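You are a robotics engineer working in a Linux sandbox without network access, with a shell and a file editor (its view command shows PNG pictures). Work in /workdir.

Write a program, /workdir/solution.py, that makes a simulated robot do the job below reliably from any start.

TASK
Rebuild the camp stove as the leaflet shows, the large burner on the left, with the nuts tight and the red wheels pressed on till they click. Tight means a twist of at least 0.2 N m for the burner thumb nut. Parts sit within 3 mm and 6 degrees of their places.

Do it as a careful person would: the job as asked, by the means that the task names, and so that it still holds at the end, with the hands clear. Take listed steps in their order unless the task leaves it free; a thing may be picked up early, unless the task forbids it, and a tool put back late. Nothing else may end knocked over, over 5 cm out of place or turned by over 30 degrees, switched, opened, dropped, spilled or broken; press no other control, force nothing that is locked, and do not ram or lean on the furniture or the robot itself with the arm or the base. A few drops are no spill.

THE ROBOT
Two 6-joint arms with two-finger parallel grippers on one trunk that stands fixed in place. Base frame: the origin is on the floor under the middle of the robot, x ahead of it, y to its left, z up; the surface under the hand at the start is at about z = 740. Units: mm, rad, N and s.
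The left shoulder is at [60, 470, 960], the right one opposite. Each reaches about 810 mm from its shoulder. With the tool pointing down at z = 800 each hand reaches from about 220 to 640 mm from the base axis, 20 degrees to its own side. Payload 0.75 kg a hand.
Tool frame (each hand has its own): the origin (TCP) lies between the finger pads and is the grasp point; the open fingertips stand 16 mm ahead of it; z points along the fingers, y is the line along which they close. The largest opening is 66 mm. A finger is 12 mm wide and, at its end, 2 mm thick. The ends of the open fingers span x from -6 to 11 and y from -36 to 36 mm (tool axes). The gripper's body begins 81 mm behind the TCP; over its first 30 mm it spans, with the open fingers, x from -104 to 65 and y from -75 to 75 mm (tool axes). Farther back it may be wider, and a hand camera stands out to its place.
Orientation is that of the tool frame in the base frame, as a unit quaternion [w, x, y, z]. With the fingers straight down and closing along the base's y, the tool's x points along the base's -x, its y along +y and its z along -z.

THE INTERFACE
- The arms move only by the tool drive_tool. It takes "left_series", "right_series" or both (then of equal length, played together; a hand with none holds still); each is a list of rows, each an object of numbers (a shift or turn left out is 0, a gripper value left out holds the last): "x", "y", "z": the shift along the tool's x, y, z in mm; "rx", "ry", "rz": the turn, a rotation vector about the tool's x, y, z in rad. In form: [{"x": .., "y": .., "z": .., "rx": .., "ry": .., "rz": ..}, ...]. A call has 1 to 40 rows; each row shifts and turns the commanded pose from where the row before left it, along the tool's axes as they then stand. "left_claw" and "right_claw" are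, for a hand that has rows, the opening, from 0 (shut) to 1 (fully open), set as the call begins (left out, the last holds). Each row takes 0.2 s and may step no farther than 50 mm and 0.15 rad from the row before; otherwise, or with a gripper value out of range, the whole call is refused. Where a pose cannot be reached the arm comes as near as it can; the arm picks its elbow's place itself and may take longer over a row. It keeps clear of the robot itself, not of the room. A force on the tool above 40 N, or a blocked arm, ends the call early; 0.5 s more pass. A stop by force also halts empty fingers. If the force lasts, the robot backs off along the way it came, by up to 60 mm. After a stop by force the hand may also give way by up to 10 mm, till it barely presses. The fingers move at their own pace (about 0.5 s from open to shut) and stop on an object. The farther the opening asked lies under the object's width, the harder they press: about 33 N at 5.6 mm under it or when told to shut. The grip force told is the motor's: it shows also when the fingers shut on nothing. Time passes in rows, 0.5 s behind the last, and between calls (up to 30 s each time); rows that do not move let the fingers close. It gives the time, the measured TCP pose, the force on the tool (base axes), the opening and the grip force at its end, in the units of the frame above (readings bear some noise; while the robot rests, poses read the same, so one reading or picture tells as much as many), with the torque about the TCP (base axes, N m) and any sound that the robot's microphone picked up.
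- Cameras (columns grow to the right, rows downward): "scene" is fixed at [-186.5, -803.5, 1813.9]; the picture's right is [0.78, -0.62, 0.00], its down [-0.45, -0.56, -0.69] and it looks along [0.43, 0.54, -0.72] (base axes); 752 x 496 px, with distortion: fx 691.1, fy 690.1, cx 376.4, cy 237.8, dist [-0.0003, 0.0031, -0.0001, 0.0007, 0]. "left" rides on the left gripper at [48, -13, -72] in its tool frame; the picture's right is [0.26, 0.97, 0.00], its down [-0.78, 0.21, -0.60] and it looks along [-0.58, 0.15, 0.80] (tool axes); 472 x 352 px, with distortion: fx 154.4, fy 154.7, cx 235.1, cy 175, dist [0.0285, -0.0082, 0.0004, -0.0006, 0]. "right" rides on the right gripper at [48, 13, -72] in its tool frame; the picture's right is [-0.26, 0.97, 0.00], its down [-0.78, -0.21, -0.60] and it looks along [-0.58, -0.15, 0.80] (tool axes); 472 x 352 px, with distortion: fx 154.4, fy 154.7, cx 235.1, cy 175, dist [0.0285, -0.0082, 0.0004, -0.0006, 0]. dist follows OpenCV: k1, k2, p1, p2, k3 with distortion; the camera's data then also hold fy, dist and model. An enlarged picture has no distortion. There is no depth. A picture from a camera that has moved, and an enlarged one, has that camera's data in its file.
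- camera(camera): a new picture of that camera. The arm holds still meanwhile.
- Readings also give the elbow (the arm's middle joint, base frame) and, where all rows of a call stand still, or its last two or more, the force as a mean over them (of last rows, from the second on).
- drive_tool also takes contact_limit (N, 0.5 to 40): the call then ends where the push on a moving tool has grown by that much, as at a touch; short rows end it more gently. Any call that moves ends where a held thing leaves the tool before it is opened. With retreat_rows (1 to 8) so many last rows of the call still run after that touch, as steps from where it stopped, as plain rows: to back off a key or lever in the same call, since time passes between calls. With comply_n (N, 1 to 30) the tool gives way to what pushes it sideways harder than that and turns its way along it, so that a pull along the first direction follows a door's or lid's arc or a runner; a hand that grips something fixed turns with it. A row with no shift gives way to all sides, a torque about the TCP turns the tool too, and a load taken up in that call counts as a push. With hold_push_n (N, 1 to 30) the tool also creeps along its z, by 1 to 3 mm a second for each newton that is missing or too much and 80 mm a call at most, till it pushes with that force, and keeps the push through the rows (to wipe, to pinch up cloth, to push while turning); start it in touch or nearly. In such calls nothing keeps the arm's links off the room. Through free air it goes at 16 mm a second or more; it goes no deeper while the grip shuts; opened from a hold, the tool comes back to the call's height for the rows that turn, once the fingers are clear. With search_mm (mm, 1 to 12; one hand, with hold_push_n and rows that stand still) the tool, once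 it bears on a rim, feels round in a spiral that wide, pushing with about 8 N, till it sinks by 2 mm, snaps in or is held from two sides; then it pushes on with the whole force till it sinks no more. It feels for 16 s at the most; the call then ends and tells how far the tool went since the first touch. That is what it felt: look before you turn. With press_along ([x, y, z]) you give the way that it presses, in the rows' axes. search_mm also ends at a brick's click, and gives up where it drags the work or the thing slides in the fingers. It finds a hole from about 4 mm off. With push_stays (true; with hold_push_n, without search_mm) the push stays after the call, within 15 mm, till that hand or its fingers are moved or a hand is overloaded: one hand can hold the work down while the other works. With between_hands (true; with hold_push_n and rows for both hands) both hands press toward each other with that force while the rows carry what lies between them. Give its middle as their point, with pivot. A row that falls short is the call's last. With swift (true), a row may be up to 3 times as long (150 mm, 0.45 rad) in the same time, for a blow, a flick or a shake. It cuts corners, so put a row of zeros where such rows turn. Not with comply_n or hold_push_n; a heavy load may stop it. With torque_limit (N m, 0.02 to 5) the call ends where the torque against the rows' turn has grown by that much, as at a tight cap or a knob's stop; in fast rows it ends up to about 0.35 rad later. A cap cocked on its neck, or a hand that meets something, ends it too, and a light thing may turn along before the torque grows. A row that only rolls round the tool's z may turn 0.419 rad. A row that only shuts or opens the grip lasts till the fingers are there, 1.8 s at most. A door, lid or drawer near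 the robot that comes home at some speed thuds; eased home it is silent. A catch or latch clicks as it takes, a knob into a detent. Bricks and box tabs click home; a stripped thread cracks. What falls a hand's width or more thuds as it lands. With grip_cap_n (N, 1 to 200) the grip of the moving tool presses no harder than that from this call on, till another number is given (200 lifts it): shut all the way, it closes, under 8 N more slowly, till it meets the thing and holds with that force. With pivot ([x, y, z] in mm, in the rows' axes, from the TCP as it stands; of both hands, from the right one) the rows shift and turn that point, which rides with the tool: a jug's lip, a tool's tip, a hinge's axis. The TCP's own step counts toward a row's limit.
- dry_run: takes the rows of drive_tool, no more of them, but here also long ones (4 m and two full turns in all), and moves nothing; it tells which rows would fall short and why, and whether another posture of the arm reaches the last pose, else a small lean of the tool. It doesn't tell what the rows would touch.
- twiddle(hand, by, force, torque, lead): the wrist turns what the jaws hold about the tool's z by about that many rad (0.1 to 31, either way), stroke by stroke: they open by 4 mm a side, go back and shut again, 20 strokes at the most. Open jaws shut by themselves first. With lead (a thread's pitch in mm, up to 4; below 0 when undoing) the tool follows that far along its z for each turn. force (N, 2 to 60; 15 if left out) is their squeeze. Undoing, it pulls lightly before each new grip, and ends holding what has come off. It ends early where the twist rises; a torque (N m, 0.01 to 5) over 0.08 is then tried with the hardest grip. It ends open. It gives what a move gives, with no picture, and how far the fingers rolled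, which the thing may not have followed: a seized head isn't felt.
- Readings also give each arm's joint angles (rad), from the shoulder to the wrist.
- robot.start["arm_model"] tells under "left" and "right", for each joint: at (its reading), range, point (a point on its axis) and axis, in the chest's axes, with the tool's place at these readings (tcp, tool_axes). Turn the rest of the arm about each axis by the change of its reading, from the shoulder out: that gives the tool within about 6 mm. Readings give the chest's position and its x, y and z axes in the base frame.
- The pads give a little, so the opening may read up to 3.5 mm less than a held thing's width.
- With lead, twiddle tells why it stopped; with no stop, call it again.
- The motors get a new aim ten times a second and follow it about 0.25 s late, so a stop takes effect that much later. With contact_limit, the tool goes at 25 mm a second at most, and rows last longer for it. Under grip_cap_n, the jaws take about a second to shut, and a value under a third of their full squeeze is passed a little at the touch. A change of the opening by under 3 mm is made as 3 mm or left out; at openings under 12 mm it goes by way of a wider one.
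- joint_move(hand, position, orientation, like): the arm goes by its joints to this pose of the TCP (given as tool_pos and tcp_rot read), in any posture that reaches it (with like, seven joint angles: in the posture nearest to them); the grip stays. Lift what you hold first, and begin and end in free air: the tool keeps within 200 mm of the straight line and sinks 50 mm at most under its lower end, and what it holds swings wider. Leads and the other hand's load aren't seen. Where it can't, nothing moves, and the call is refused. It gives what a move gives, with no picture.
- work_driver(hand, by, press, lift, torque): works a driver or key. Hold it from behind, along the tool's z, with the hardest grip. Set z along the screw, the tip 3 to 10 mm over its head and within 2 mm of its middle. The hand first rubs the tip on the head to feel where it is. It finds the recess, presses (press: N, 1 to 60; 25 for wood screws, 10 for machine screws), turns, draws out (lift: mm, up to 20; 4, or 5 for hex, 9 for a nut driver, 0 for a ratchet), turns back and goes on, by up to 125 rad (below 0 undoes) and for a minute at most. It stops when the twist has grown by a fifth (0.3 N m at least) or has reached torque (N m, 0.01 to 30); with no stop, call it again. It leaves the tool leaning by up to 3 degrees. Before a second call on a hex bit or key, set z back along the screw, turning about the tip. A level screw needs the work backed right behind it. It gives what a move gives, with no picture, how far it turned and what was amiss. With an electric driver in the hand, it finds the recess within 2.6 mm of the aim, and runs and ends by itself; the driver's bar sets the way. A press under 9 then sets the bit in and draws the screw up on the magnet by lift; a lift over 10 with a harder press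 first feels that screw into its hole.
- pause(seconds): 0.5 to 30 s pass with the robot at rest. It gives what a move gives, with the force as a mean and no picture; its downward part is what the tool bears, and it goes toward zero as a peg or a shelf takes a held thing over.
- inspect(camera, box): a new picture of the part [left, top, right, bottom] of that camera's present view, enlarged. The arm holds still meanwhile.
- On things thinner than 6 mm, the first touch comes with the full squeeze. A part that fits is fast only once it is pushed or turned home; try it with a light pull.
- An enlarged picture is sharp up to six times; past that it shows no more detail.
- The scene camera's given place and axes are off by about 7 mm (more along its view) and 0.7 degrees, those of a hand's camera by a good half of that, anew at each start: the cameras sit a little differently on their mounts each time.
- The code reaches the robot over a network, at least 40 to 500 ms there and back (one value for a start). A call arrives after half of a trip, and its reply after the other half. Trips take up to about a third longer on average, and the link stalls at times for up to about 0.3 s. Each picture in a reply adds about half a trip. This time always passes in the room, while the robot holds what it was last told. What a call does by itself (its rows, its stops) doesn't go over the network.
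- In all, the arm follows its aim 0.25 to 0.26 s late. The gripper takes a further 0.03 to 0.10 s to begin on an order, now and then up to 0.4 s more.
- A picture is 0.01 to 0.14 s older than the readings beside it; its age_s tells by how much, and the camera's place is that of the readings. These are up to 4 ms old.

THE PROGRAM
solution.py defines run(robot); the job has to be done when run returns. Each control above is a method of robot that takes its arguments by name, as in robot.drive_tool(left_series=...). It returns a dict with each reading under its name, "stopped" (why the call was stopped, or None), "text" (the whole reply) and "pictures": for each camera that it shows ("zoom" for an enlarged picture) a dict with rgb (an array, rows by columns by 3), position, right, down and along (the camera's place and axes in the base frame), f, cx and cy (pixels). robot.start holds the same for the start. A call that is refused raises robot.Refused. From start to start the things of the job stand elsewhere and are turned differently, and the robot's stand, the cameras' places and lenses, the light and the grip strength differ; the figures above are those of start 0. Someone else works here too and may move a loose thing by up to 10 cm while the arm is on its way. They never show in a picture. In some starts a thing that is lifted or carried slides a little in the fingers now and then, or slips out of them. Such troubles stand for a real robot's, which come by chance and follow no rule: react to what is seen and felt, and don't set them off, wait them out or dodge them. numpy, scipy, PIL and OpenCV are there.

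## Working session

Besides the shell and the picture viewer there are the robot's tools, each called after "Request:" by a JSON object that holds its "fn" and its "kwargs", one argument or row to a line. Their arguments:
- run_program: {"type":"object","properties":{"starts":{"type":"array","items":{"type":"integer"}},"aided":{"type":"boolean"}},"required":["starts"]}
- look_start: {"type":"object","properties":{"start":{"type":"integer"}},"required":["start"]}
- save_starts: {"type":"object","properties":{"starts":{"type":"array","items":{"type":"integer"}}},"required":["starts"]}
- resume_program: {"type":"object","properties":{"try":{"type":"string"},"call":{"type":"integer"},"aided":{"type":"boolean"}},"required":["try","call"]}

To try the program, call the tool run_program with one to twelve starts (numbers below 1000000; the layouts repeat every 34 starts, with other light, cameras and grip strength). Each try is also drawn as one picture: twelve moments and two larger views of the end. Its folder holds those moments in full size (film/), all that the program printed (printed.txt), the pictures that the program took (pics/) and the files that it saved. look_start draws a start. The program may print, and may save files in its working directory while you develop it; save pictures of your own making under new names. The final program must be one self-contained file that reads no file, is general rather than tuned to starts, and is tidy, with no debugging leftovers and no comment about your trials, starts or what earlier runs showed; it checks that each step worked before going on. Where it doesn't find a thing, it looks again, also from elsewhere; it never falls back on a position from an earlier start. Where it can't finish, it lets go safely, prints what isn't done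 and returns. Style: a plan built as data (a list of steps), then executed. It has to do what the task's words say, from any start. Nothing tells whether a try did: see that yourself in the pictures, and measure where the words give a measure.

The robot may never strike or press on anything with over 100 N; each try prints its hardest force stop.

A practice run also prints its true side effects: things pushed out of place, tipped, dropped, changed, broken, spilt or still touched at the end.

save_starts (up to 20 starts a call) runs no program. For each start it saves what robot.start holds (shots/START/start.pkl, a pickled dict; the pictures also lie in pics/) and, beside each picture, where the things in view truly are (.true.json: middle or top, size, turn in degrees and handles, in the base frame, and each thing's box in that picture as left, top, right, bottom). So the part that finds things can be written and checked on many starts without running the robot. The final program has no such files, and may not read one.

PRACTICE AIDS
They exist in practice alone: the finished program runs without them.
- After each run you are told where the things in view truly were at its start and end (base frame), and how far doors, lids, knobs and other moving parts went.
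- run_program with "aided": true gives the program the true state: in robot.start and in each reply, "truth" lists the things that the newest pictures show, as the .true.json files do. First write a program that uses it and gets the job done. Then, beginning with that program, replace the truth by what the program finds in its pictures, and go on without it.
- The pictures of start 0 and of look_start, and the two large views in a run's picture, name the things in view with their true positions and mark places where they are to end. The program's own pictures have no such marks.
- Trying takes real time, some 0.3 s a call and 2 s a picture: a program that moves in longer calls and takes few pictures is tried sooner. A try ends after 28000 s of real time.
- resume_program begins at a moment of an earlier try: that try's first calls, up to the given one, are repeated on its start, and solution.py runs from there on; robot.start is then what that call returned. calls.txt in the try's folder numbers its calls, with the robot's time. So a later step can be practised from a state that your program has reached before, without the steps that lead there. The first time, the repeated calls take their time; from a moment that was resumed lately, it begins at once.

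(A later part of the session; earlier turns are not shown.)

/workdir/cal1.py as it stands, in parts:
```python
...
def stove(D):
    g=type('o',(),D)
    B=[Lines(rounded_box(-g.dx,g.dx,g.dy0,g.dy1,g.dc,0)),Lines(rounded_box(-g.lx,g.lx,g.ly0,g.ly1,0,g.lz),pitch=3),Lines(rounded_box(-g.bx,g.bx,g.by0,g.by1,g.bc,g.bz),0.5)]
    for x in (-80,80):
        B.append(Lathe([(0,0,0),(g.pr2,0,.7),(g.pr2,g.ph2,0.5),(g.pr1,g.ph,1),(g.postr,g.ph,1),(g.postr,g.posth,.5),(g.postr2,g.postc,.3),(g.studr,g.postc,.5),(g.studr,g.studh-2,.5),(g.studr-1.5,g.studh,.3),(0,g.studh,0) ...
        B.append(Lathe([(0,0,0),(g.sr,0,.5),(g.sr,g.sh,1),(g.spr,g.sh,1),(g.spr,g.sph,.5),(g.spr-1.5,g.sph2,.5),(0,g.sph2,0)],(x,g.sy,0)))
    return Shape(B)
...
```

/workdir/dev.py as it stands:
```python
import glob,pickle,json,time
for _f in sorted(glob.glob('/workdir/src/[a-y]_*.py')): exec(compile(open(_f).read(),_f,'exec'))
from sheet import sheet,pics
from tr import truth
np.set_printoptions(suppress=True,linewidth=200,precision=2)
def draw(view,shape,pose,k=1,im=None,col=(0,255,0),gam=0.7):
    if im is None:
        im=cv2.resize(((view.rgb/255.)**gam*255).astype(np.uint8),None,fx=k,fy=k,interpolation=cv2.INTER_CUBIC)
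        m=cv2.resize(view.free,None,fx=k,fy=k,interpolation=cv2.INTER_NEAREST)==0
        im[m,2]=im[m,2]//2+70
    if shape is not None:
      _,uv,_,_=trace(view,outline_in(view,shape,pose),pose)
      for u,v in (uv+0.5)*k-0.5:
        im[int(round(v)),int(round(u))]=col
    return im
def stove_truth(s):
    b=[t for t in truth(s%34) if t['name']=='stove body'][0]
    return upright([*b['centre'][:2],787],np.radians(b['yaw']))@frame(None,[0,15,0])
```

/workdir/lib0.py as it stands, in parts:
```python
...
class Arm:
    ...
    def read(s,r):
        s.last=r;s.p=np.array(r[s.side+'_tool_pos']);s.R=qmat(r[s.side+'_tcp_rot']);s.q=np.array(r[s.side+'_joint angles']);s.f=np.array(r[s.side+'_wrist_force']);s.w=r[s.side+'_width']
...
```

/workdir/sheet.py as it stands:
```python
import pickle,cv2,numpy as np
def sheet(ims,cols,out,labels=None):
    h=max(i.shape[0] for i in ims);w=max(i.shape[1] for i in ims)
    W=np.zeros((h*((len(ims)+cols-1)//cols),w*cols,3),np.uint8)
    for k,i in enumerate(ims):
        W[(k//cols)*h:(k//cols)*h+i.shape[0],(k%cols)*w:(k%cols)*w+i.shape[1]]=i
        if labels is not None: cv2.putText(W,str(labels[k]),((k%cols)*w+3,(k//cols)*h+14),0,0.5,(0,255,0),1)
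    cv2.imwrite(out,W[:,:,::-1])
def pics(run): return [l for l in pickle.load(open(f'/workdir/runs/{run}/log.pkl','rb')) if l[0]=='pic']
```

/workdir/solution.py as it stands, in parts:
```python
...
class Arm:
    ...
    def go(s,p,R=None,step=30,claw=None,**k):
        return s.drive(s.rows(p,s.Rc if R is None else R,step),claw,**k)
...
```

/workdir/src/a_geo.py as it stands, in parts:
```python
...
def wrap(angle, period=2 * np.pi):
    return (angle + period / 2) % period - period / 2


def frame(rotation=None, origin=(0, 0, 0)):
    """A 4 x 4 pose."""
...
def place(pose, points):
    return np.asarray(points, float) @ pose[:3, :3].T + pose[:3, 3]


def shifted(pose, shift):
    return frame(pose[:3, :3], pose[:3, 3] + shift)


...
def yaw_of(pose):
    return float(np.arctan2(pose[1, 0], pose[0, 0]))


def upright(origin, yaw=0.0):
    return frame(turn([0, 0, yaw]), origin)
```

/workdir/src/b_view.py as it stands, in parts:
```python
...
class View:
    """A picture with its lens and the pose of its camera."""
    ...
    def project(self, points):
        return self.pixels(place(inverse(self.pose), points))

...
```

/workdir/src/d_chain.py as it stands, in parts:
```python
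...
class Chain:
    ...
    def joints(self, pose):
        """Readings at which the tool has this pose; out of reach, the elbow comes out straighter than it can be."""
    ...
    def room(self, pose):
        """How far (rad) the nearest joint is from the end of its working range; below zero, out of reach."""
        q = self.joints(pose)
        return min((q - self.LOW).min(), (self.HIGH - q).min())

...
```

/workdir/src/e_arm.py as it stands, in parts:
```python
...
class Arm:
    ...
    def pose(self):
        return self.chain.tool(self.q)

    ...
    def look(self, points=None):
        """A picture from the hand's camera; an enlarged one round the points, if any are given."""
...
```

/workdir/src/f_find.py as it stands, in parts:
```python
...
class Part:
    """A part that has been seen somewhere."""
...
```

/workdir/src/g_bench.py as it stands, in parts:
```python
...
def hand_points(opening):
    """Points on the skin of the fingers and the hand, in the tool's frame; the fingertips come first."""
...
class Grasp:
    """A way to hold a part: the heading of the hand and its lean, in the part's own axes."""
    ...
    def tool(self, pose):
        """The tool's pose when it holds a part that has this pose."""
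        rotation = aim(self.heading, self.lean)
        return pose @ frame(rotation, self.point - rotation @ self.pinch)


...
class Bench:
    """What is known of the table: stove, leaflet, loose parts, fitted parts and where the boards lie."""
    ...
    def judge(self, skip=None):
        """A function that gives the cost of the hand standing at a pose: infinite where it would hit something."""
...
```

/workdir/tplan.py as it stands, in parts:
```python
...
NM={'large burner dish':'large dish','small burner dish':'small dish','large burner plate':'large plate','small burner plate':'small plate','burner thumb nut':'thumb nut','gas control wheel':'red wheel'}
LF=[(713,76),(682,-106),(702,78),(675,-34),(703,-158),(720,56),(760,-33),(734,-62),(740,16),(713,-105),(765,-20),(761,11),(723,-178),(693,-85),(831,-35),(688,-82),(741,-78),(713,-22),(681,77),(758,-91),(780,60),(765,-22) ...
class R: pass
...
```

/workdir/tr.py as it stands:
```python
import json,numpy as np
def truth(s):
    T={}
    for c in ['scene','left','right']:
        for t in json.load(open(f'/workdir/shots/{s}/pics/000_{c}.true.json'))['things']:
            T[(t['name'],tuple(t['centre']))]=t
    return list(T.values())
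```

View /workdir/start0/pics/000_scene.png

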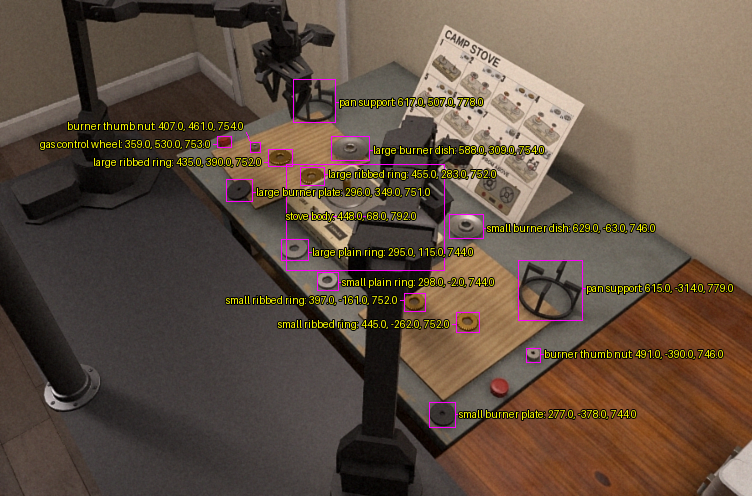

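```bash
cd /workdir; cat > tdiag.py <<'E'
from dev import *
exec(open('tplan.py').read().split('for n in range(34)')[0].split('\n',1)[1])
def setup(n):
    r=R();r.start=pickle.load(open(f'shots/{n}/start.pkl','rb'));A=[Arm(r,s) for s in('left','right')];b=Bench();b.stove=stove_truth(n);b.leaflet=upright([LF[n][0]-10,LF[n][1],740])
    for t in truth(n):
        k=KINDS.get(NM.get(t['name'],t['name']))
        if k: b.loose.append(Part(k,upright(np.array(t['centre'])-[0,0,k.height/2],np.radians(t['yaw']) if k.extras else 0)))
    return r,A,b
if __name__=='__main__':
  for n,nm in [(0,'small dish'),(11,'small dish'),(14,'large dish'),(21,'small dish'),(28,'large dish'),(18,'small plain ring')]:
    r,A,b=setup(n);p=[p for p in b.loose if p.kind.name==nm][0];c=b.judge(p)
    print(n,nm,p.pose[:3,3],'stove',b.stove[:3,3],np.degrees(yaw_of(b.stove)).round(),'leaf',LF[n],[ (a.shoulder.round()) for a in A])
    for a in A:
      for l in (0,.15,.3,.42,.54,.64,.74,.85,1.0):
        s=''
        best=-9
        for h in np.arange(0,2*np.pi,np.pi/18):
            g=Grasp(p.kind,h,l);t=g.tool(p.pose);ro=min(a.chain.room(t),a.chain.room(shifted(t,65*UP)));cc=c(t,HAND_POINTS(g.opening))
            s+='#' if ro>0 and np.isfinite(cc) else 'r' if ro>0 else 'c' if np.isfinite(cc) else '.'
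            if np.isfinite(cc) and ro>best: best=ro;q=a.chain.joints(t)
        if best>-.3 or 'r' in s: print(' ',a.side,l,s,round(best,2),q)
E
python3 tdiag.py
```

```text
0 small dish [629. -63. 740.] stove [463.    68.26 787.  ] -89.0 leaf (713, 76) [array([ 60., 470., 960.]), array([  60., -470.,  960.])]
  right 0.42 cccccccccccccccccccccccccccccccccccc -0.3 [ 0.61  1.44  0.12  0.04  1.17 -0.09]
  right 0.54 .......ccccccccccccccccccccccc...... -0.28 [ 0.52  1.45  0.13  0.37  1.16 -0.78]
  right 0.64 ..rrrr.cccccccc.......cccccccc...... -0.15 [ 0.51  1.34  0.39  0.5   0.96 -0.91]
  right 0.74 .rrrrrrccccc.............cccc....... -0.05 [ 0.49  1.24  0.63  0.69  0.8  -1.11]
  right 0.85 .rr..rrcccc...............cc........ -0.01 [ 0.47  1.2   0.78  0.93  0.7  -1.35]
  right 1.0 .rr...rcccc...............cc........ -0.0 [ 0.44  1.19  0.89  1.28  0.67 -1.7 ]
11 small dish [ 683. -101.  740.] stove [530.  25. 787.] -90.0 leaf (761, 11) [array([ 60., 470., 960.]), array([  60., -470.,  960.])]
  right 0.85 ..r.r...ccc...............c......... -0.41 [ 0.34  1.58 -0.01  0.78  1.19 -1.21]
  right 1.0 .r...r..cc.......................... -0.41 [ 0.32  1.6   0.04  0.97  1.12 -1.35]
14 large dish [746. 217. 748.] stove [558.69 -23.94 787.  ] 175.0 leaf (831, -35) [array([ 60., 470., 960.]), array([  60., -470.,  960.])]
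  left 0.64 cccccccccccccccccccccccccccccccccccc -0.24 [-0.35  1.43  0.18  0.    0.89 -0.01]
  left 0.74 cccccccccccccc.....ccccccccccccccccc -0.05 [-0.35  1.24  0.62  0.01  0.54 -0.01]
  left 0.85 cccccccccccc.........cccccccccccc### 0.01 [-0.31  1.18  0.79 -0.47  0.37  0.58]
  left 1.0 ccccccccccc..........ccccccccccccccc -0.01 [-0.25  1.2   0.86 -1.23  0.4   1.46]
21 small dish [ 676. -152.  740.] stove [530. -75. 787.] -90.0 leaf (765, -22) [array([ 60., 470., 960.]), array([  60., -470.,  960.])]
  right 0.42 ccc......ccccccccccccccccccc......cc -0.26 [ 0.49  1.42  0.16 -0.06  1.15  0.16]
  right 0.54 ...r......ccccccccccccccccc......... -0.65 [ 0.33  1.63 -0.25  0.54  1.65 -1.35]
  right 0.64 .rrrrr....ccccc.......ccccc......... -0.63 [ 0.3   1.64 -0.23  0.64  1.63 -1.38]
  right 0.74 rrrrrrr...ccc...........ccc......... -0.63 [ 0.27  1.66 -0.23  0.74  1.61 -1.4 ]
  right 0.85 rr...rr...cc.............cc......... -0.63 [ 0.25  1.68 -0.23  0.85  1.59 -1.44]
  right 1.0 rr...rr...c......................... -0.64 [ 0.22  1.73 -0.24  1.    1.58 -1.48]
28 large dish [629.  53. 740.] stove [480. -25. 787.] -90.0 leaf (718, -81) [array([ 60., 470., 960.]), array([  60., -470.,  960.])]
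  left 0.64 .........cccccc.......cccccc....rr.. -0.44 [-0.48  1.55 -0.04 -0.58  1.35  1.14]
  left 0.74 ..........ccc...........ccc...rrrrr. -0.56 [-0.44  1.63 -0.16 -0.71  1.47  1.31]
  left 0.85 ..........cc.............cc...rr..rr -0.54 [-0.41  1.64 -0.14 -0.83  1.44  1.36]
  left 1.0 ..........c...............c...r...rr -0.53 [-0.38  1.68 -0.13 -0.99  1.41  1.44]
18 small plain ring [612. -92. 740.] stove [480.  25. 787.] -90.0 leaf (681, 77) [array([ 60., 470., 960.]), array([  60., -470.,  960.])]
  right 0.3 cc............ccccccccc............c -0.29 [ 0.64  1.43  0.13 -0.14  1.32  0.48]
  right 0.42 c.rrrr.......ccc..c..ccc............ -0.12 [ 0.68  1.31  0.38 -0.29  1.13  0.76]
  right 0.54 rrrrrrrr............................ -9 [ 0.68  1.31  0.38 -0.29  1.13  0.76]
  right 0.64 rrrrrrrr............................ -9 [ 0.68  1.31  0.38 -0.29  1.13  0.76]
  right 0.74 rrr..rrrr..........................r -9 [ 0.68  1.31  0.38 -0.29  1.13  0.76]
  right 0.85 rr....rrr..........................r -9 [ 0.68  1.31  0.38 -0.29  1.13  0.76]
  right 1.0 rr....rrr..........................r -9 [ 0.68  1.31  0.38 -0.29  1.13  0.76]
```

```bash
cd /workdir; ls runs/009_start4/film; cat exp.py | head -60; python3 -c "
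import pickle
s=pickle.load(open('shots/0/start.pkl','rb'));print(s['arm_model']['right'])"
```

```text
00_0s.png
01_18s.png
02_35s.png
03_52s.png
04_69s.png
05_86s.png
06_97s.png
07_114s.png
08_134s.png
09_160s.png
10_190s.png
11_223s.png
def run(robot):
    A={s:Arm(robot,s) for s in ('left','right')}
    T=robot.start['truth']
    b=np.array([t for t in T if t['name']=='stove body'][0]['centre'])
    LOG.append(('start',{k:v for k,v in robot.start.items() if k!='pictures'}))
    for s,sg in (('left',1),('right',-1)): A[s].go([300,sg*480,1020],orient(0,0),step=45)
    for s,sg in (('left',1),('right',-1)):
        a=A[s];S=np.array([60,sg*470,960.])
        for cam,t in [([330,440,1160],0),([430,440,1130],.32),([430,140,1120],.32),([330,140,1160],0)]:
            R=orient(-sg*0.26,t);a.go(np.array(cam)*[1,sg,1]-R@[48,0,-72],R,step=45,claw=0)
            a.pic(tag='survey');a.pic([45,2,245,151],'survey');a.pic([227,2,427,151],'survey')
        az=np.arctan2(b[1]-S[1],b[0]-S[0]);u=np.array([np.cos(az),np.sin(az),0]);r=min(np.linalg.norm((b-S)[:2])-60,540)
        for daz,t,z,w in [(0,0.0,950,0.0),(0.9,.15,930,.35),(-0.9,.15,930,.7),(0,.5,930,1)]:
            p=S+u*r;p[2]=z
            a.go(p,orient(az+daz,t),step=45,claw=w);a.drive([{}]*2)
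            a.pic(tag='cal');a.pic([118,2,354,178],'cal');a.pic([140,100,330,242],'finger')
        if robot.start['pictures']['scene']['position'][1]>0:
          seen=set()
          for t in T:
            c=np.array(t['centre']);n=t['name']
            if n=='stove body' or n in seen or c[1]*sg<0 or ('small' if sg>0 else 'large') in n:continue
            seen.add(n);az=np.arctan2(c[1]-S[1],c[0]-S[0]);d=np.linalg.norm((c-S)[:2])
            big=t['size'][0]
            for tl in (0.0,0.55):
                if d-30>585+200*np.sin(tl):continue
                R=orient(az,tl);p=c+[0,0,60+(50 if 'support' in n else 0)]
                if tl: p=p-np.array([np.cos(az),np.sin(az),0])*(10+(40 if 'support' in n else 0))
                a.go([*a.pc[:2],930],step=45);a.go([*p[:2],930],R,step=45);a.go(p)
                pic=a.pic(tag='raw');dd=c-pic['position'];z=dd@pic['along'];u_=pic['cx']+pic['f']*(dd@pic['right'])/z;v=pic['cy']+pic['f']*(dd@pic['down'])/z
                h=(big*.7+18)*pic['f']/z*1.33;v=np.clip(v,h*.75,351-h*.75)
                a.pic([max(0,u_-h),max(0,v-h*.75),min(471,u_+h),min(351,v+h*.75)],('part',n,t))
          a.go([*a.pc[:2],930],step=45)
        a.go([300,sg*480,1020],orient(0,0),step=45)
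    save()
{'at': [0.76742, 0.3625, 0.0, 1.36432, -0.0014, 1.42524, 0.76533], 'range': [[-3.05433, 3.05433], [-1.81514, 1.22173], [0.0, 0.0], [0.03491, 3.10669], [-3.05433, 3.05433], [-1.8326, 2.19911], [-3.05433, 3.05433]], 'point': [[60.0, -470.0, -48.1], [60.0, -470.0, 0.0], [60.0, -470.0, 0.0], [176.6, -357.5, 259.4], [318.8, -220.3, 228.3], [389.9, -151.7, 212.8], [389.2, -152.6, 108.0]], 'axis': [[0.0, 0.0, 1.0], [-0.6943, 0.7197, 0.0], [0.0, 0.0, 0.0], [-0.6943, 0.7197, 0.0], [0.7109, 0.6859, -0.1554], [-0.6945, 0.7195, -0.0013], [-0.0066, -0.0082, -0.9999]], 'slides': [False, False, False, False, False, False, False], 'tcp': [388.7, -153.3, 13.0], 'tool_axes': [[-1.0, -0.0015, 0.0058], [-0.0016, 1.0, -0.0082], [-0.0058, -0.0082, -1.0]]}
```

View /workdir/runs/009_start4/film.png

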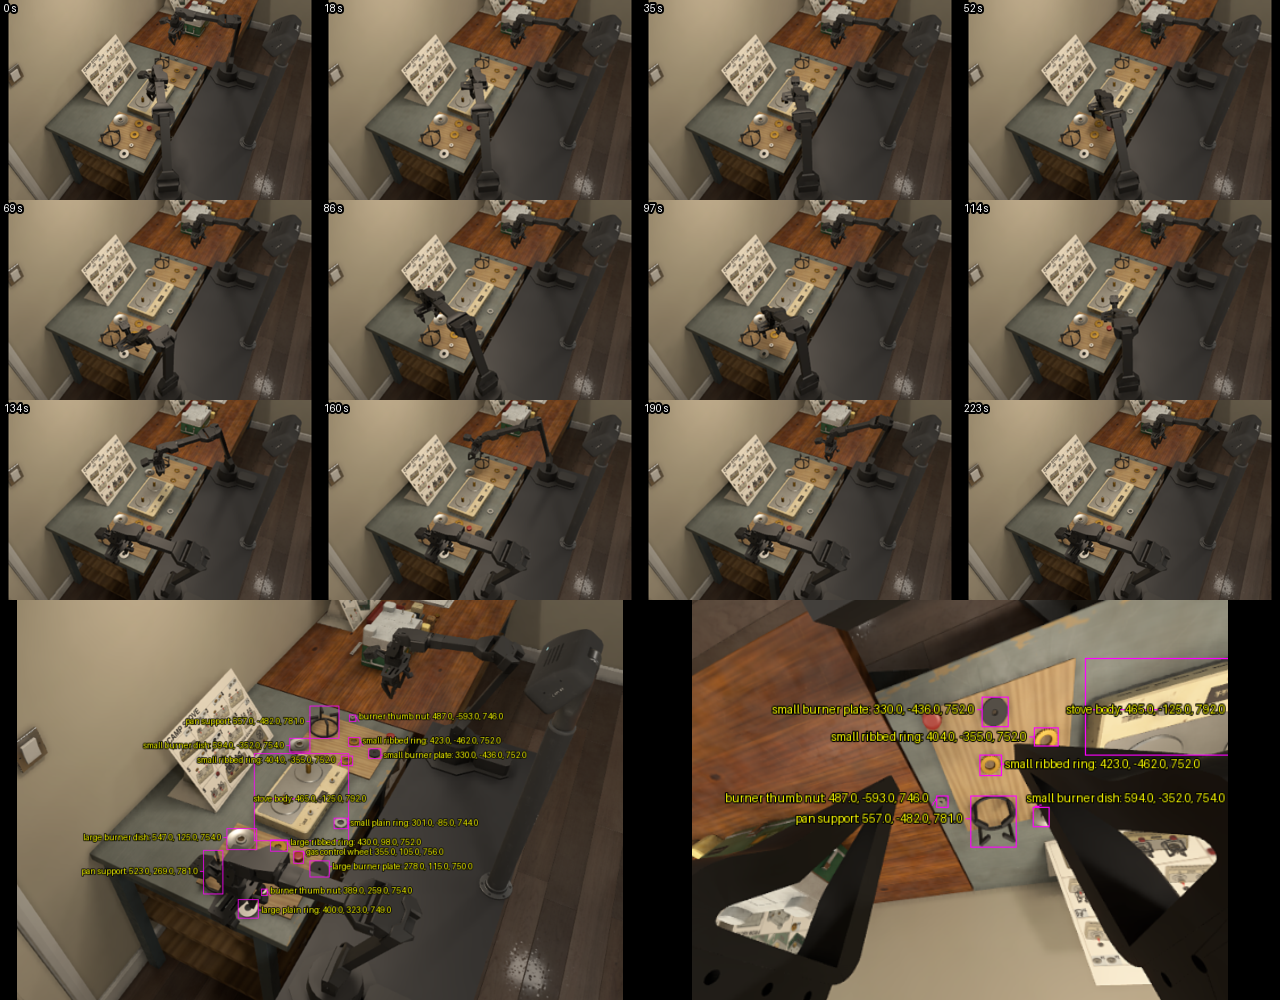

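```bash
cd /workdir; df -h . | tail -1; python3 - <<'E'
from dev import *
L=pics('009_start4')
im=cv2.imread('runs/009_start4/pics/006_zoom.png')[:,:,::-1]
print(im.shape,L[1][3]['rgb'].shape,(im==L[1][3]['rgb']).all(),{k:v for k,v in L[1][3].items() if k!='rgb'})
print(open('runs/009_start4/pics/006_zoom.json').read())
E
cat > wrap.py <<'E'


# ---- development wrapper
import pickle as _pickle, time as _time, traceback as _traceback
class _Log:
    def __init__(s, robot):
        s._r = robot; s.Refused = robot.Refused; s.start = robot.start; s.calls = []
        s.calls.append(('start', {}, s._bare(robot.start), 0))
    def _bare(s, r):
        return {k: ({c: {a: b for a, b in p.items() if a != 'rgb'} for c, p in v.items()} if k == 'pictures' else v) for k, v in r.items()}
    def __getattr__(s, name):
        def call(**k):
            try:
                r = getattr(s._r, name)(**k)
            except s.Refused as e:
                s.calls.append((name, k, ('refused', str(e)), _time.process_time())); raise
            s.calls.append((name, k, s._bare(r), _time.process_time())); _N[0] = len(s.calls) - 1; _N[1] = r.get('clock', 0)
            return r
        return call
_N = [0, 0]
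_KEEP = {}
def say(*a):
    with np.printoptions(suppress=True, precision=2, linewidth=200):
        print(f'[{_N[0]} {_N[1]:.0f}s]', *[f'{x:.2f}' if isinstance(x, float) else x for x in a])
_run = run
def run(robot):
    log = _Log(robot)
    try:
        _run(log)
    except Exception:
        print(_traceback.format_exc())
    finally:
        if not getattr(robot, 'replay', False):
            _pickle.dump((log.calls, _KEEP), open('log.pkl', 'wb'))
E
cat > build.py <<'E'
import sys,glob,re
mode=sys.argv[1] if len(sys.argv)>1 else 'dev'
src=''.join(open(f).read() for f in sorted(glob.glob('/workdir/src/[a-y]_*.py')))
if mode=='final':
    src+=open('/workdir/src/z_run.py').read()
    src=''.join(l for l in src.splitlines(True) if not l.rstrip().endswith('#dev'))
else:
    src+=open('/workdir/src/z_run.py' if mode=='dev' else mode).read()+open('/workdir/wrap.py').read()
compile(src,'solution.py','exec')
open(sys.argv[2] if len(sys.argv)>2 else '/workdir/solution.py','w').write(src)
print(len(src.splitlines()),'lines')
E
mkdir -p ex; cat > ex/e1.py <<'E'

def run(robot):
    L,R=Arm(robot,'left'),Arm(robot,'right')
    L.go(frame(aim(0,0),[330,330,1000]));R.go(frame(aim(0,0),[330,-330,1000]))
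    R.go(frame(aim(0.9,0.7),[330,-120,930]))
    for k,(h,l) in enumerate([(0,0),(-np.pi/2,0),(-np.pi,0),(0,.5)]):
        L.go(frame(aim(h,l),[380,150,900]))
        say(L.pose[:3,3],R.pose[:3,3])
        R.look();R.look(place(L.pose,hand_points(66)[:-40]))
        sc=View(robot.start['pictures']['scene']);u,v=sc.project(place(L.pose,[0,0,-70]))
        robot.inspect(camera='scene',box=[int(u-90),int(v-70),int(u+90),int(v+70)])
E
python3 build.py ex/e1.py
```

```text
/dev/vda        252G  2.4G   79G   3% /
(351, 472, 3) (351, 472, 3) True {'position': array([ 320. ,  432.4, 1159.1]), 'right': array([-0.  ,  1.  , -0.02]), 'down': array([0.8 , 0.01, 0.6 ]), 'along': array([ 0.6 , -0.01, -0.8 ]), 'f': 370.3, 'cx': 447.7, 'cy': 407.0, 'age_s': 0.028}
{"position": [320.0, 432.4, 1159.1], "right": [-0.0008, 0.9998, -0.0193], "down": [0.8007, 0.0122, 0.599], "along": [0.5991, -0.0149, -0.8005], "f": 370.3, "cx": 447.7, "cy": 407.0, "age_s": 0.028}
1040 lines
```

Request:
{"fn": "run_program", "kwargs": {
  "starts": [4]
}}

```text
start 4: the program ran to its end; ended at 27 s after 19 calls; force stops 0; side effects: none; picture: runs/010_start4/film.png
truly, at the start (base frame, mm): stove body middle [465.0, -125.0, 792.0], turned -90.0 degrees; large burner dish middle [547.0, 125.0, 754.0], turned 118.0 degrees; large ribbed ring middle [430.0, 98.0, 752.0], turned -87.0 degrees; large plain ring middle [400.0, 323.0, 749.0], turned 94.0 degrees; large ribbed ring middle [412.0, 184.0, 752.0], turned -87.0 degrees; large burner plate middle [278.0, 115.0, 750.0], turned 90.0 degrees; pan support middle [523.0, 269.0, 781.0], turned -90.0 degrees; small burner dish middle [594.0, -352.0, 754.0], turned -121.0 degrees; small ribbed ring middle [404.0, -355.0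, 752.0], turned 72.0 degrees; small plain ring middle [301.0, -85.0, 744.0], turned 88.0 degrees; small ribbed ring middle [423.0, -462.0, 752.0], turned 5.0 degrees; small burner plate middle [330.0, -436.0, 752.0], turned -112.0 degrees; pan support middle [557.0, -482.0, 781.0], turned 85.0 degrees; burner thumb nut middle [389.0, 259.0, 754.0], turned 88.0 degrees; gas control wheel middle [355.0, 105.0, 756.0], turned -53.0 degrees; burner thumb nut middle [487.0, -593.0, 746.0], turned 5.0 degrees
truly, at the end (base frame, mm): stove body middle [465.0, -125.0, 792.0], turned -90.0 degrees; large burner dish middle [547.0, 125.0, 754.0], turned 118.0 degrees; large ribbed ring middle [430.0, 98.0, 752.0], turned -87.0 degrees; large plain ring middle [400.0, 323.0, 749.0], turned 94.0 degrees; large ribbed ring middle [412.0, 184.0, 752.0], turned -87.0 degrees; large burner plate middle [278.0, 115.0, 750.0], turned 90.0 degrees; pan support middle [523.0, 269.0, 781.0], turned -90.0 degrees; small burner dish middle [594.0, -352.0, 754.0], turned -121.0 degrees; small ribbed ring middle [404.0, -355.0, 752.0], turned 72.0 degrees; small plain ring middle [301.0, -85.0, 744.0], turned 88.0 degrees; small burner plate middle [330.0, -436.0, 752.0], turned -112.0 degrees; pan support middle [557.0, -482.0, 781.0], turned 85.0 degrees; burner thumb nut middle [389.0, 259.0, 754.0], turned 88.0 degrees; gas control wheel middle [355.0, 105.0, 756.0], turned -53.0 degrees; burner thumb nut middle [487.0, -593.0, 746.0], turned 5.0 degrees; gas control wheel middle [309.0, -541.0, 756.0], turned -62.0 degrees
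[4 11s] [378.2 150.9 897.7] [ 332.  -121.4  929.2]
[8 16s] [379.2 148.2 898.9] [ 332.  -121.4  929.2]
[12 22s] [381.2 148.9 899.8] [ 332.  -121.4  929.2]
[16 26s] [379.8 147.7 901.9] [ 332.  -121.4  929.2]
```

```bash
cd /workdir; ls runs/010_start4/pics | grep png; python3 - <<'E'
import glob,cv2,numpy as np
from sheet import sheet
F=sorted(glob.glob('runs/010_start4/pics/*_zoom.png'))
ims=[((cv2.imread(f)[:,:,::-1]/255.)**.55*255).astype(np.uint8) for f in F]
ims=[cv2.resize(i,(472,352)) for i in ims]
sheet(ims,3,'/tmp/a.png',[f[-12:] for f in F])
E
```

```text
000_left.png
000_right.png
000_scene.png
007_right.png
008_zoom.png
009_zoom.png
012_right.png
013_zoom.png
014_zoom.png
017_right.png
018_zoom.png
019_zoom.png
021_right.png
022_zoom.png
023_zoom.png
```

View /tmp/a.png

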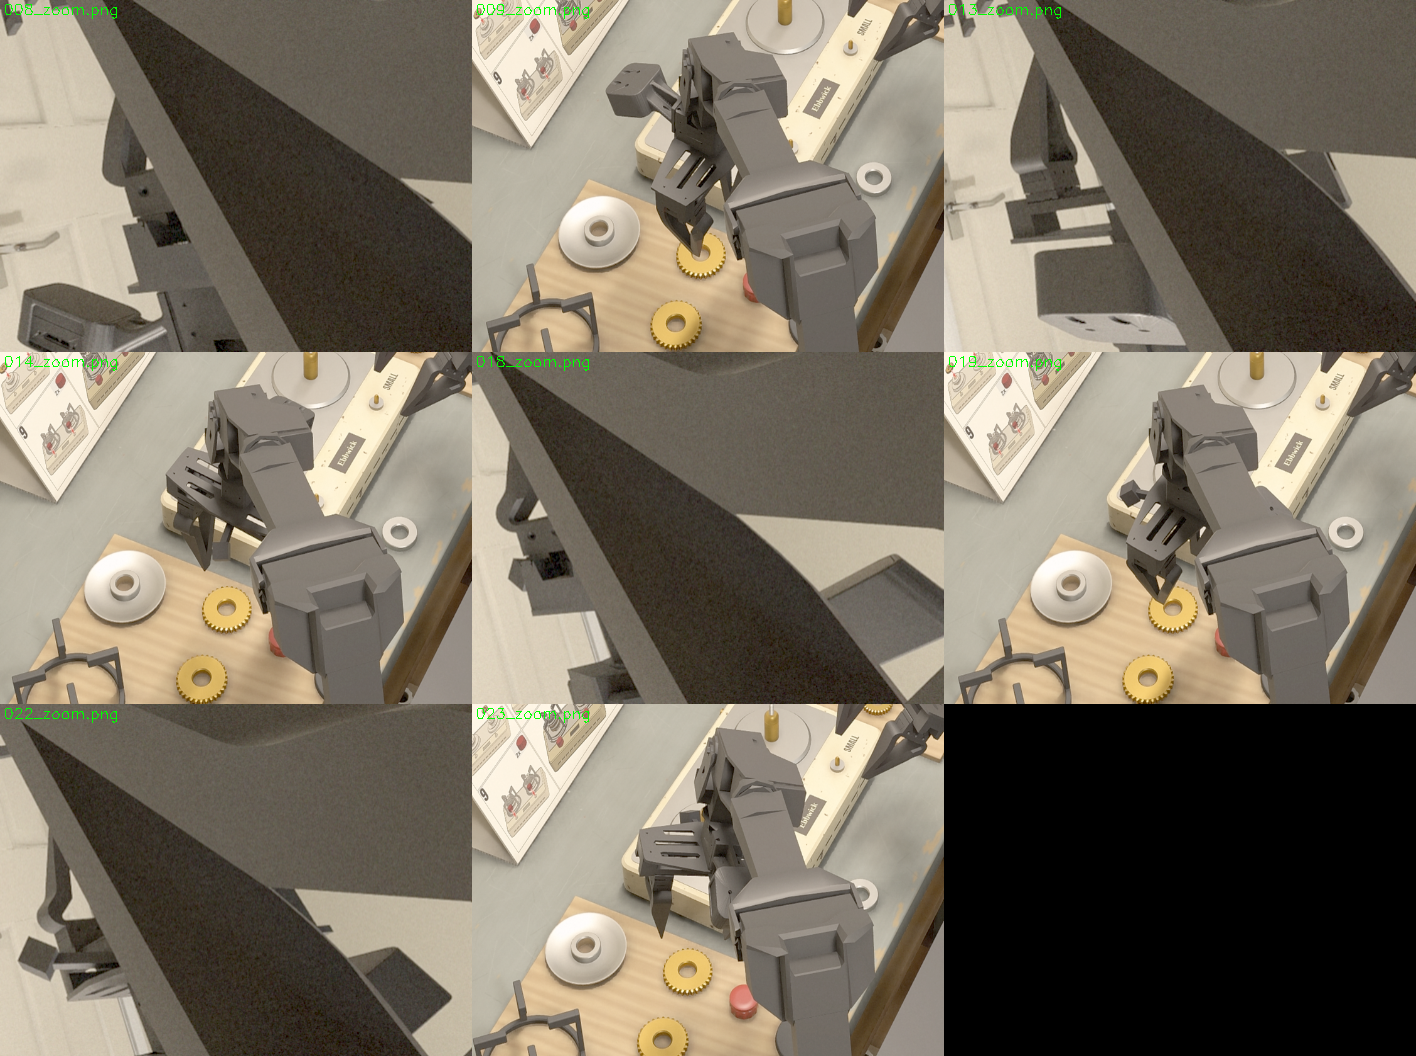

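```bash
cd /workdir; cat > ex/e2.py <<'E'

def run(robot):
    L,R=Arm(robot,'left'),Arm(robot,'right')
    L.go(frame(aim(0,0),[330,530,1000]));R.go(frame(aim(0,0),[330,-430,1000]))
    sc=View(robot.start['pictures']['scene'])
    b=np.array([t for t in robot.start['truth'] if t['name']=='stove body'][0]['centre'])
    u,v=sc.project(b);robot.inspect(camera='scene',box=[int(u-100),int(v-75),int(u+100),int(v+75)])
    for k,(h,l) in enumerate([(0,0.5),(-np.pi/2,0),(-np.pi/2,0.6),(0.7,0.7),(-2.3,0)]):
        L.go(frame(aim(h,l),[420,380,860]))
        u,v=sc.project(place(L.pose,[0,0,-50]))
        robot.inspect(camera='scene',box=[int(u-63),int(v-47),int(u+63),int(v+47)])
        _KEEP[k]=L.pose
E
python3 build.py ex/e2.py; python3 - <<'E'
from dev import *
for n in range(34):
    s=pickle.load(open(f'shots/{n}/start.pkl','rb'));W=stove_truth(n)
    print(n,s['pictures']['scene']['position'].round(),W[:2,3].round(),np.degrees(yaw_of(W)).round(),end=' | ')
E
```

```text
1041 lines
0 [-186. -804. 1814.] [463.  68.] -89.0 | 1 [ -214. -1562.  1777.] [ 450. -137.] 180.0 | 2 [-501. -814. 2210.] [478.  19.] -92.0 | 3 [-281. -905. 2306.] [480. -25.] -90.0 | 4 [-150.  998. 2120.] [ 480. -125.] -90.0 | 5 [ -564. -1126.  1910.] [538. -26.] -90.0 | 6 [ 247. -645. 1722.] [534.  41.] 0.0 | 7 [ 146. -531. 1723.] [480. -25.] -90.0 | 8 [ 159. 1164. 1648.] [530.  25.] -90.0 | 9 [ 175. -872. 1498.] [480. -25.] -90.0 | 10 [ 150. -860. 1433.] [546.  -1.] 171.0 | 11 [-100. -837. 1857.] [530.  25.] -90.0 | 12 [ 210. -850. 1481.] [452. -78.] -90.0 | 13 [ -18.  676. 1958.] [ 480. -125.] -90.0 | 14 [ 309. -865. 1413.] [559. -24.] 175.0 | 15 [   1. -857. 1449.] [ 430. -152.] 179.0 | 16 [ 147.  788. 1888.] [530. -75.] -90.0 | 17 [ 360.  755. 1571.] [480. -75.] -90.0 | 18 [  38.  788. 1404.] [480.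  25.] -90.0 | 19 [ -96.  572. 2013.] [530. -75.] -90.0 | 20 [ -34. -651. 2033.] [530. -25.] -90.0 | 21 [ -33. 1064. 2138.] [530. -75.] -90.0 | 22 [ 186. -851. 1438.] [491.  32.] -7.0 | 23 [ -130. -1056.  2258.] [480. -25.] -90.0 | 24 [ 236.  646. 1513.] [580. -75.] -90.0 | 25 [ 294. -506. 1698.] [575.  87.] 179.0 | 26 [-604. 1018. 1916.] [436.   3.] -8.0 | 27 [ 164. -857. 1583.] [ 530. -125.] -90.0 | 28 [ 155. -802. 1448.] [480. -25.] -90.0 | 29 [ -84.  512. 1592.] [513.   4.] 0.0 | 30 [ 111. -941. 1428.] [ 508. -152.] -5.0 | 31 [ 270. -617. 1741.] [522. -26.] -165.0 | 32 [ -244. -1176.  2016.] [480. -25.] -90.0 | 33 [-669.  966. 2047.] [455. -27.] 176.0 | 
```

Request:
{"fn": "run_program", "kwargs": {
  "starts": [29],
  "aided": true
}}

```text
start 29: the program ran to its end; ended at 18 s after 12 calls; force stops 0; side effects: none; picture: runs/011_start29/film.png
truly, at the start (base frame, mm): stove body middle [513.0, -11.0, 792.0], turned 0.0 degrees; large burner dish middle [564.0, 272.0, 754.0], turned -8.0 degrees; large ribbed ring middle [438.0, 250.0, 752.0], turned -90.0 degrees; large plain ring middle [424.0, 150.0, 744.0], turned 0.0 degrees; large ribbed ring middle [425.0, 337.0, 752.0], turned -90.0 degrees; large burner plate middle [300.0, 197.0, 750.0], turned -163.0 degrees; pan support middle [607.0, 429.0, 779.0], turned -149.0 degrees; small burner dish middle [566.0, -186.0, 754.0], turned 107.0 degrees; small ribbed ring middle [438.0, -200.0, 752.0], turned -90.0 degrees; small plain ring middle [429.0, -395.0, 752.0], turned -32.0 degrees; small ribbed ring middle [413.0, -310.0, 752.0], turned -177.0 degrees; small burner plate middle [348.0, -281.0, 752.0], turned -28.0 degrees; pan support middle [569.0, -416.0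, 779.0], turned 115.0 degrees; burner thumb nut middle [414.0, 477.0, 746.0], turned -2.0 degrees; gas control wheel middle [268.0, 397.0, 748.0], turned 159.0 degrees; burner thumb nut middle [464.0, -458.0, 746.0], turned 43.0 degrees
truly, at the end (base frame, mm): stove body middle [513.0, -11.0, 792.0], turned 0.0 degrees; large burner dish middle [564.0, 272.0, 754.0], turned -8.0 degrees; large ribbed ring middle [438.0, 250.0, 752.0], turned -90.0 degrees; large plain ring middle [424.0, 150.0, 744.0], turned 0.0 degrees; large ribbed ring middle [425.0, 337.0, 752.0], turned -90.0 degrees; large burner plate middle [300.0, 197.0, 750.0], turned -163.0 degrees; pan support middle [607.0, 429.0, 779.0], turned -149.0 degrees; small burner dish middle [566.0, -186.0, 754.0], turned 107.0 degrees; small ribbed ring middle [438.0, -200.0, 752.0], turned -90.0 degrees; small plain ring middle [429.0, -395.0, 752.0], turned -32.0 degrees; small ribbed ring middle [413.0, -310.0, 752.0], turned -177.0 degrees; small burner plate middle [348.0, -281.0, 752.0], turned -28.0 degrees; pan support middle [569.0, -416.0, 779.0], turned 115.0 degrees; burner thumb nut middle [414.0, 477.0, 746.0], turned -2.0 degrees; gas control wheel middle [268.0, 397.0, 748.0], turned 159.0 degrees; burner thumb nut middle [464.0, -458.0, 746.0], turned 43.0 degrees
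Traceback (most recent call last):
  File "solution.py", line 1036, in run
    _run(log)
    ~~~~^^^^^
  File "solution.py", line 1004, in run
    L.go(frame(aim(h,l),[420,380,860]))
    ~~~~^^^^^^^^^^^^^^^^^^^^^^^^^^^^^^^
  File "solution.py", line 661, in go
    return self.follow(way[1:], **options)
           ~~~~~~~~~~~^^^^^^^^^^^^^^^^^^^^
  File "solution.py", line 649, in follow
    text = self.send(self.commands(poses), **options)
  File "solution.py", line 621, in send
    reply = self.robot.drive_tool(**{f"{self.side}_series": rows[first:first + 40]}, **options)
  File "solution.py", line 1021, in call
    r = getattr(s._r, name)(**k)
Refused: row 1 steps farther than a row can; nothing moved
```

```bash
cd /workdir; python3 - <<'E'
from dev import *
d=sorted(glob.glob('runs/*start29'))[-1]
C,K=pickle.load(open(d+'/log.pkl','rb'))
F=sorted(glob.glob(d+'/pics/*_zoom.png'))
P=[c[2]['pictures']['zoom'] for c in C if c[0]=='inspect']
ims=[]
for f,p in zip(F,P):
    im=((cv2.imread(f)[:,:,::-1]/255.)**.55*255).astype(np.uint8);ims.append(im)
sheet(ims,2,'/tmp/a.png')
E
```

```text
Traceback (most recent call last):
  File "<stdin>", line 3, in <module>
FileNotFoundError: [Errno 2] No such file or directory: 'runs/011_start29/log.pkl'
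```

View /tmp/a.png

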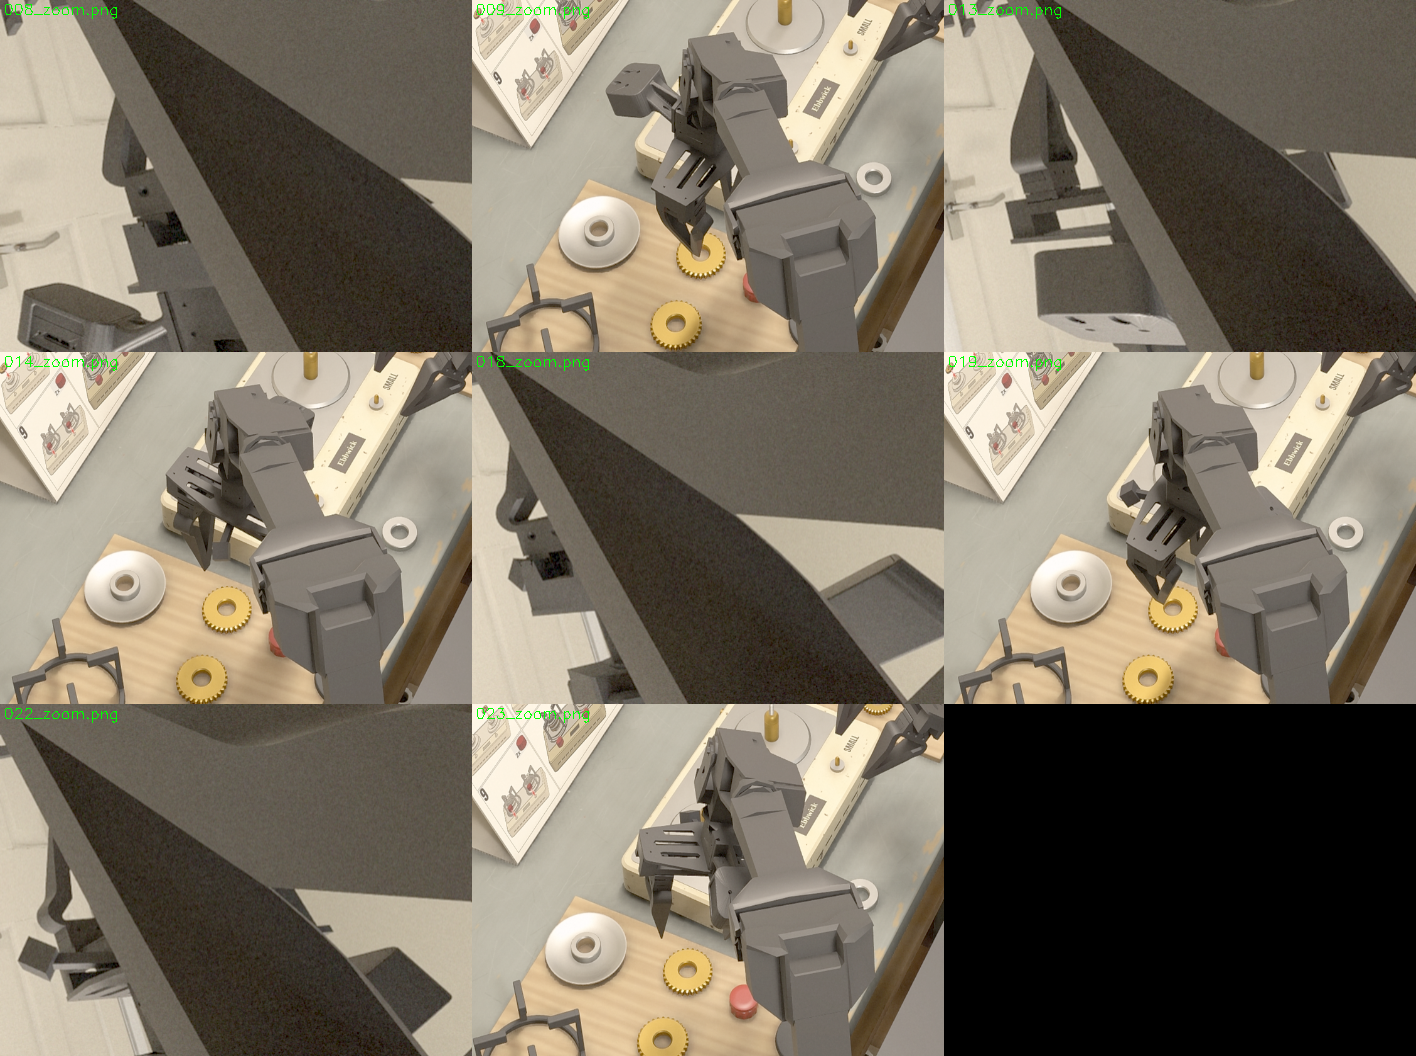

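```bash
cd /workdir; sed -i "s/if not getattr(robot, 'replay', False):/if type(robot).__name__ != 'Replay':/" wrap.py; python3 - <<'E'
from dev import *
d=sorted(glob.glob('runs/*start29'))[-1]
F=sorted(glob.glob(d+'/pics/*_zoom.png'))
ims=[((cv2.imread(f)[:,:,::-1]/255.)**.55*255).astype(np.uint8) for f in F]
sheet(ims,2,'/tmp/a.png')
E
```

```text
(no output)
```

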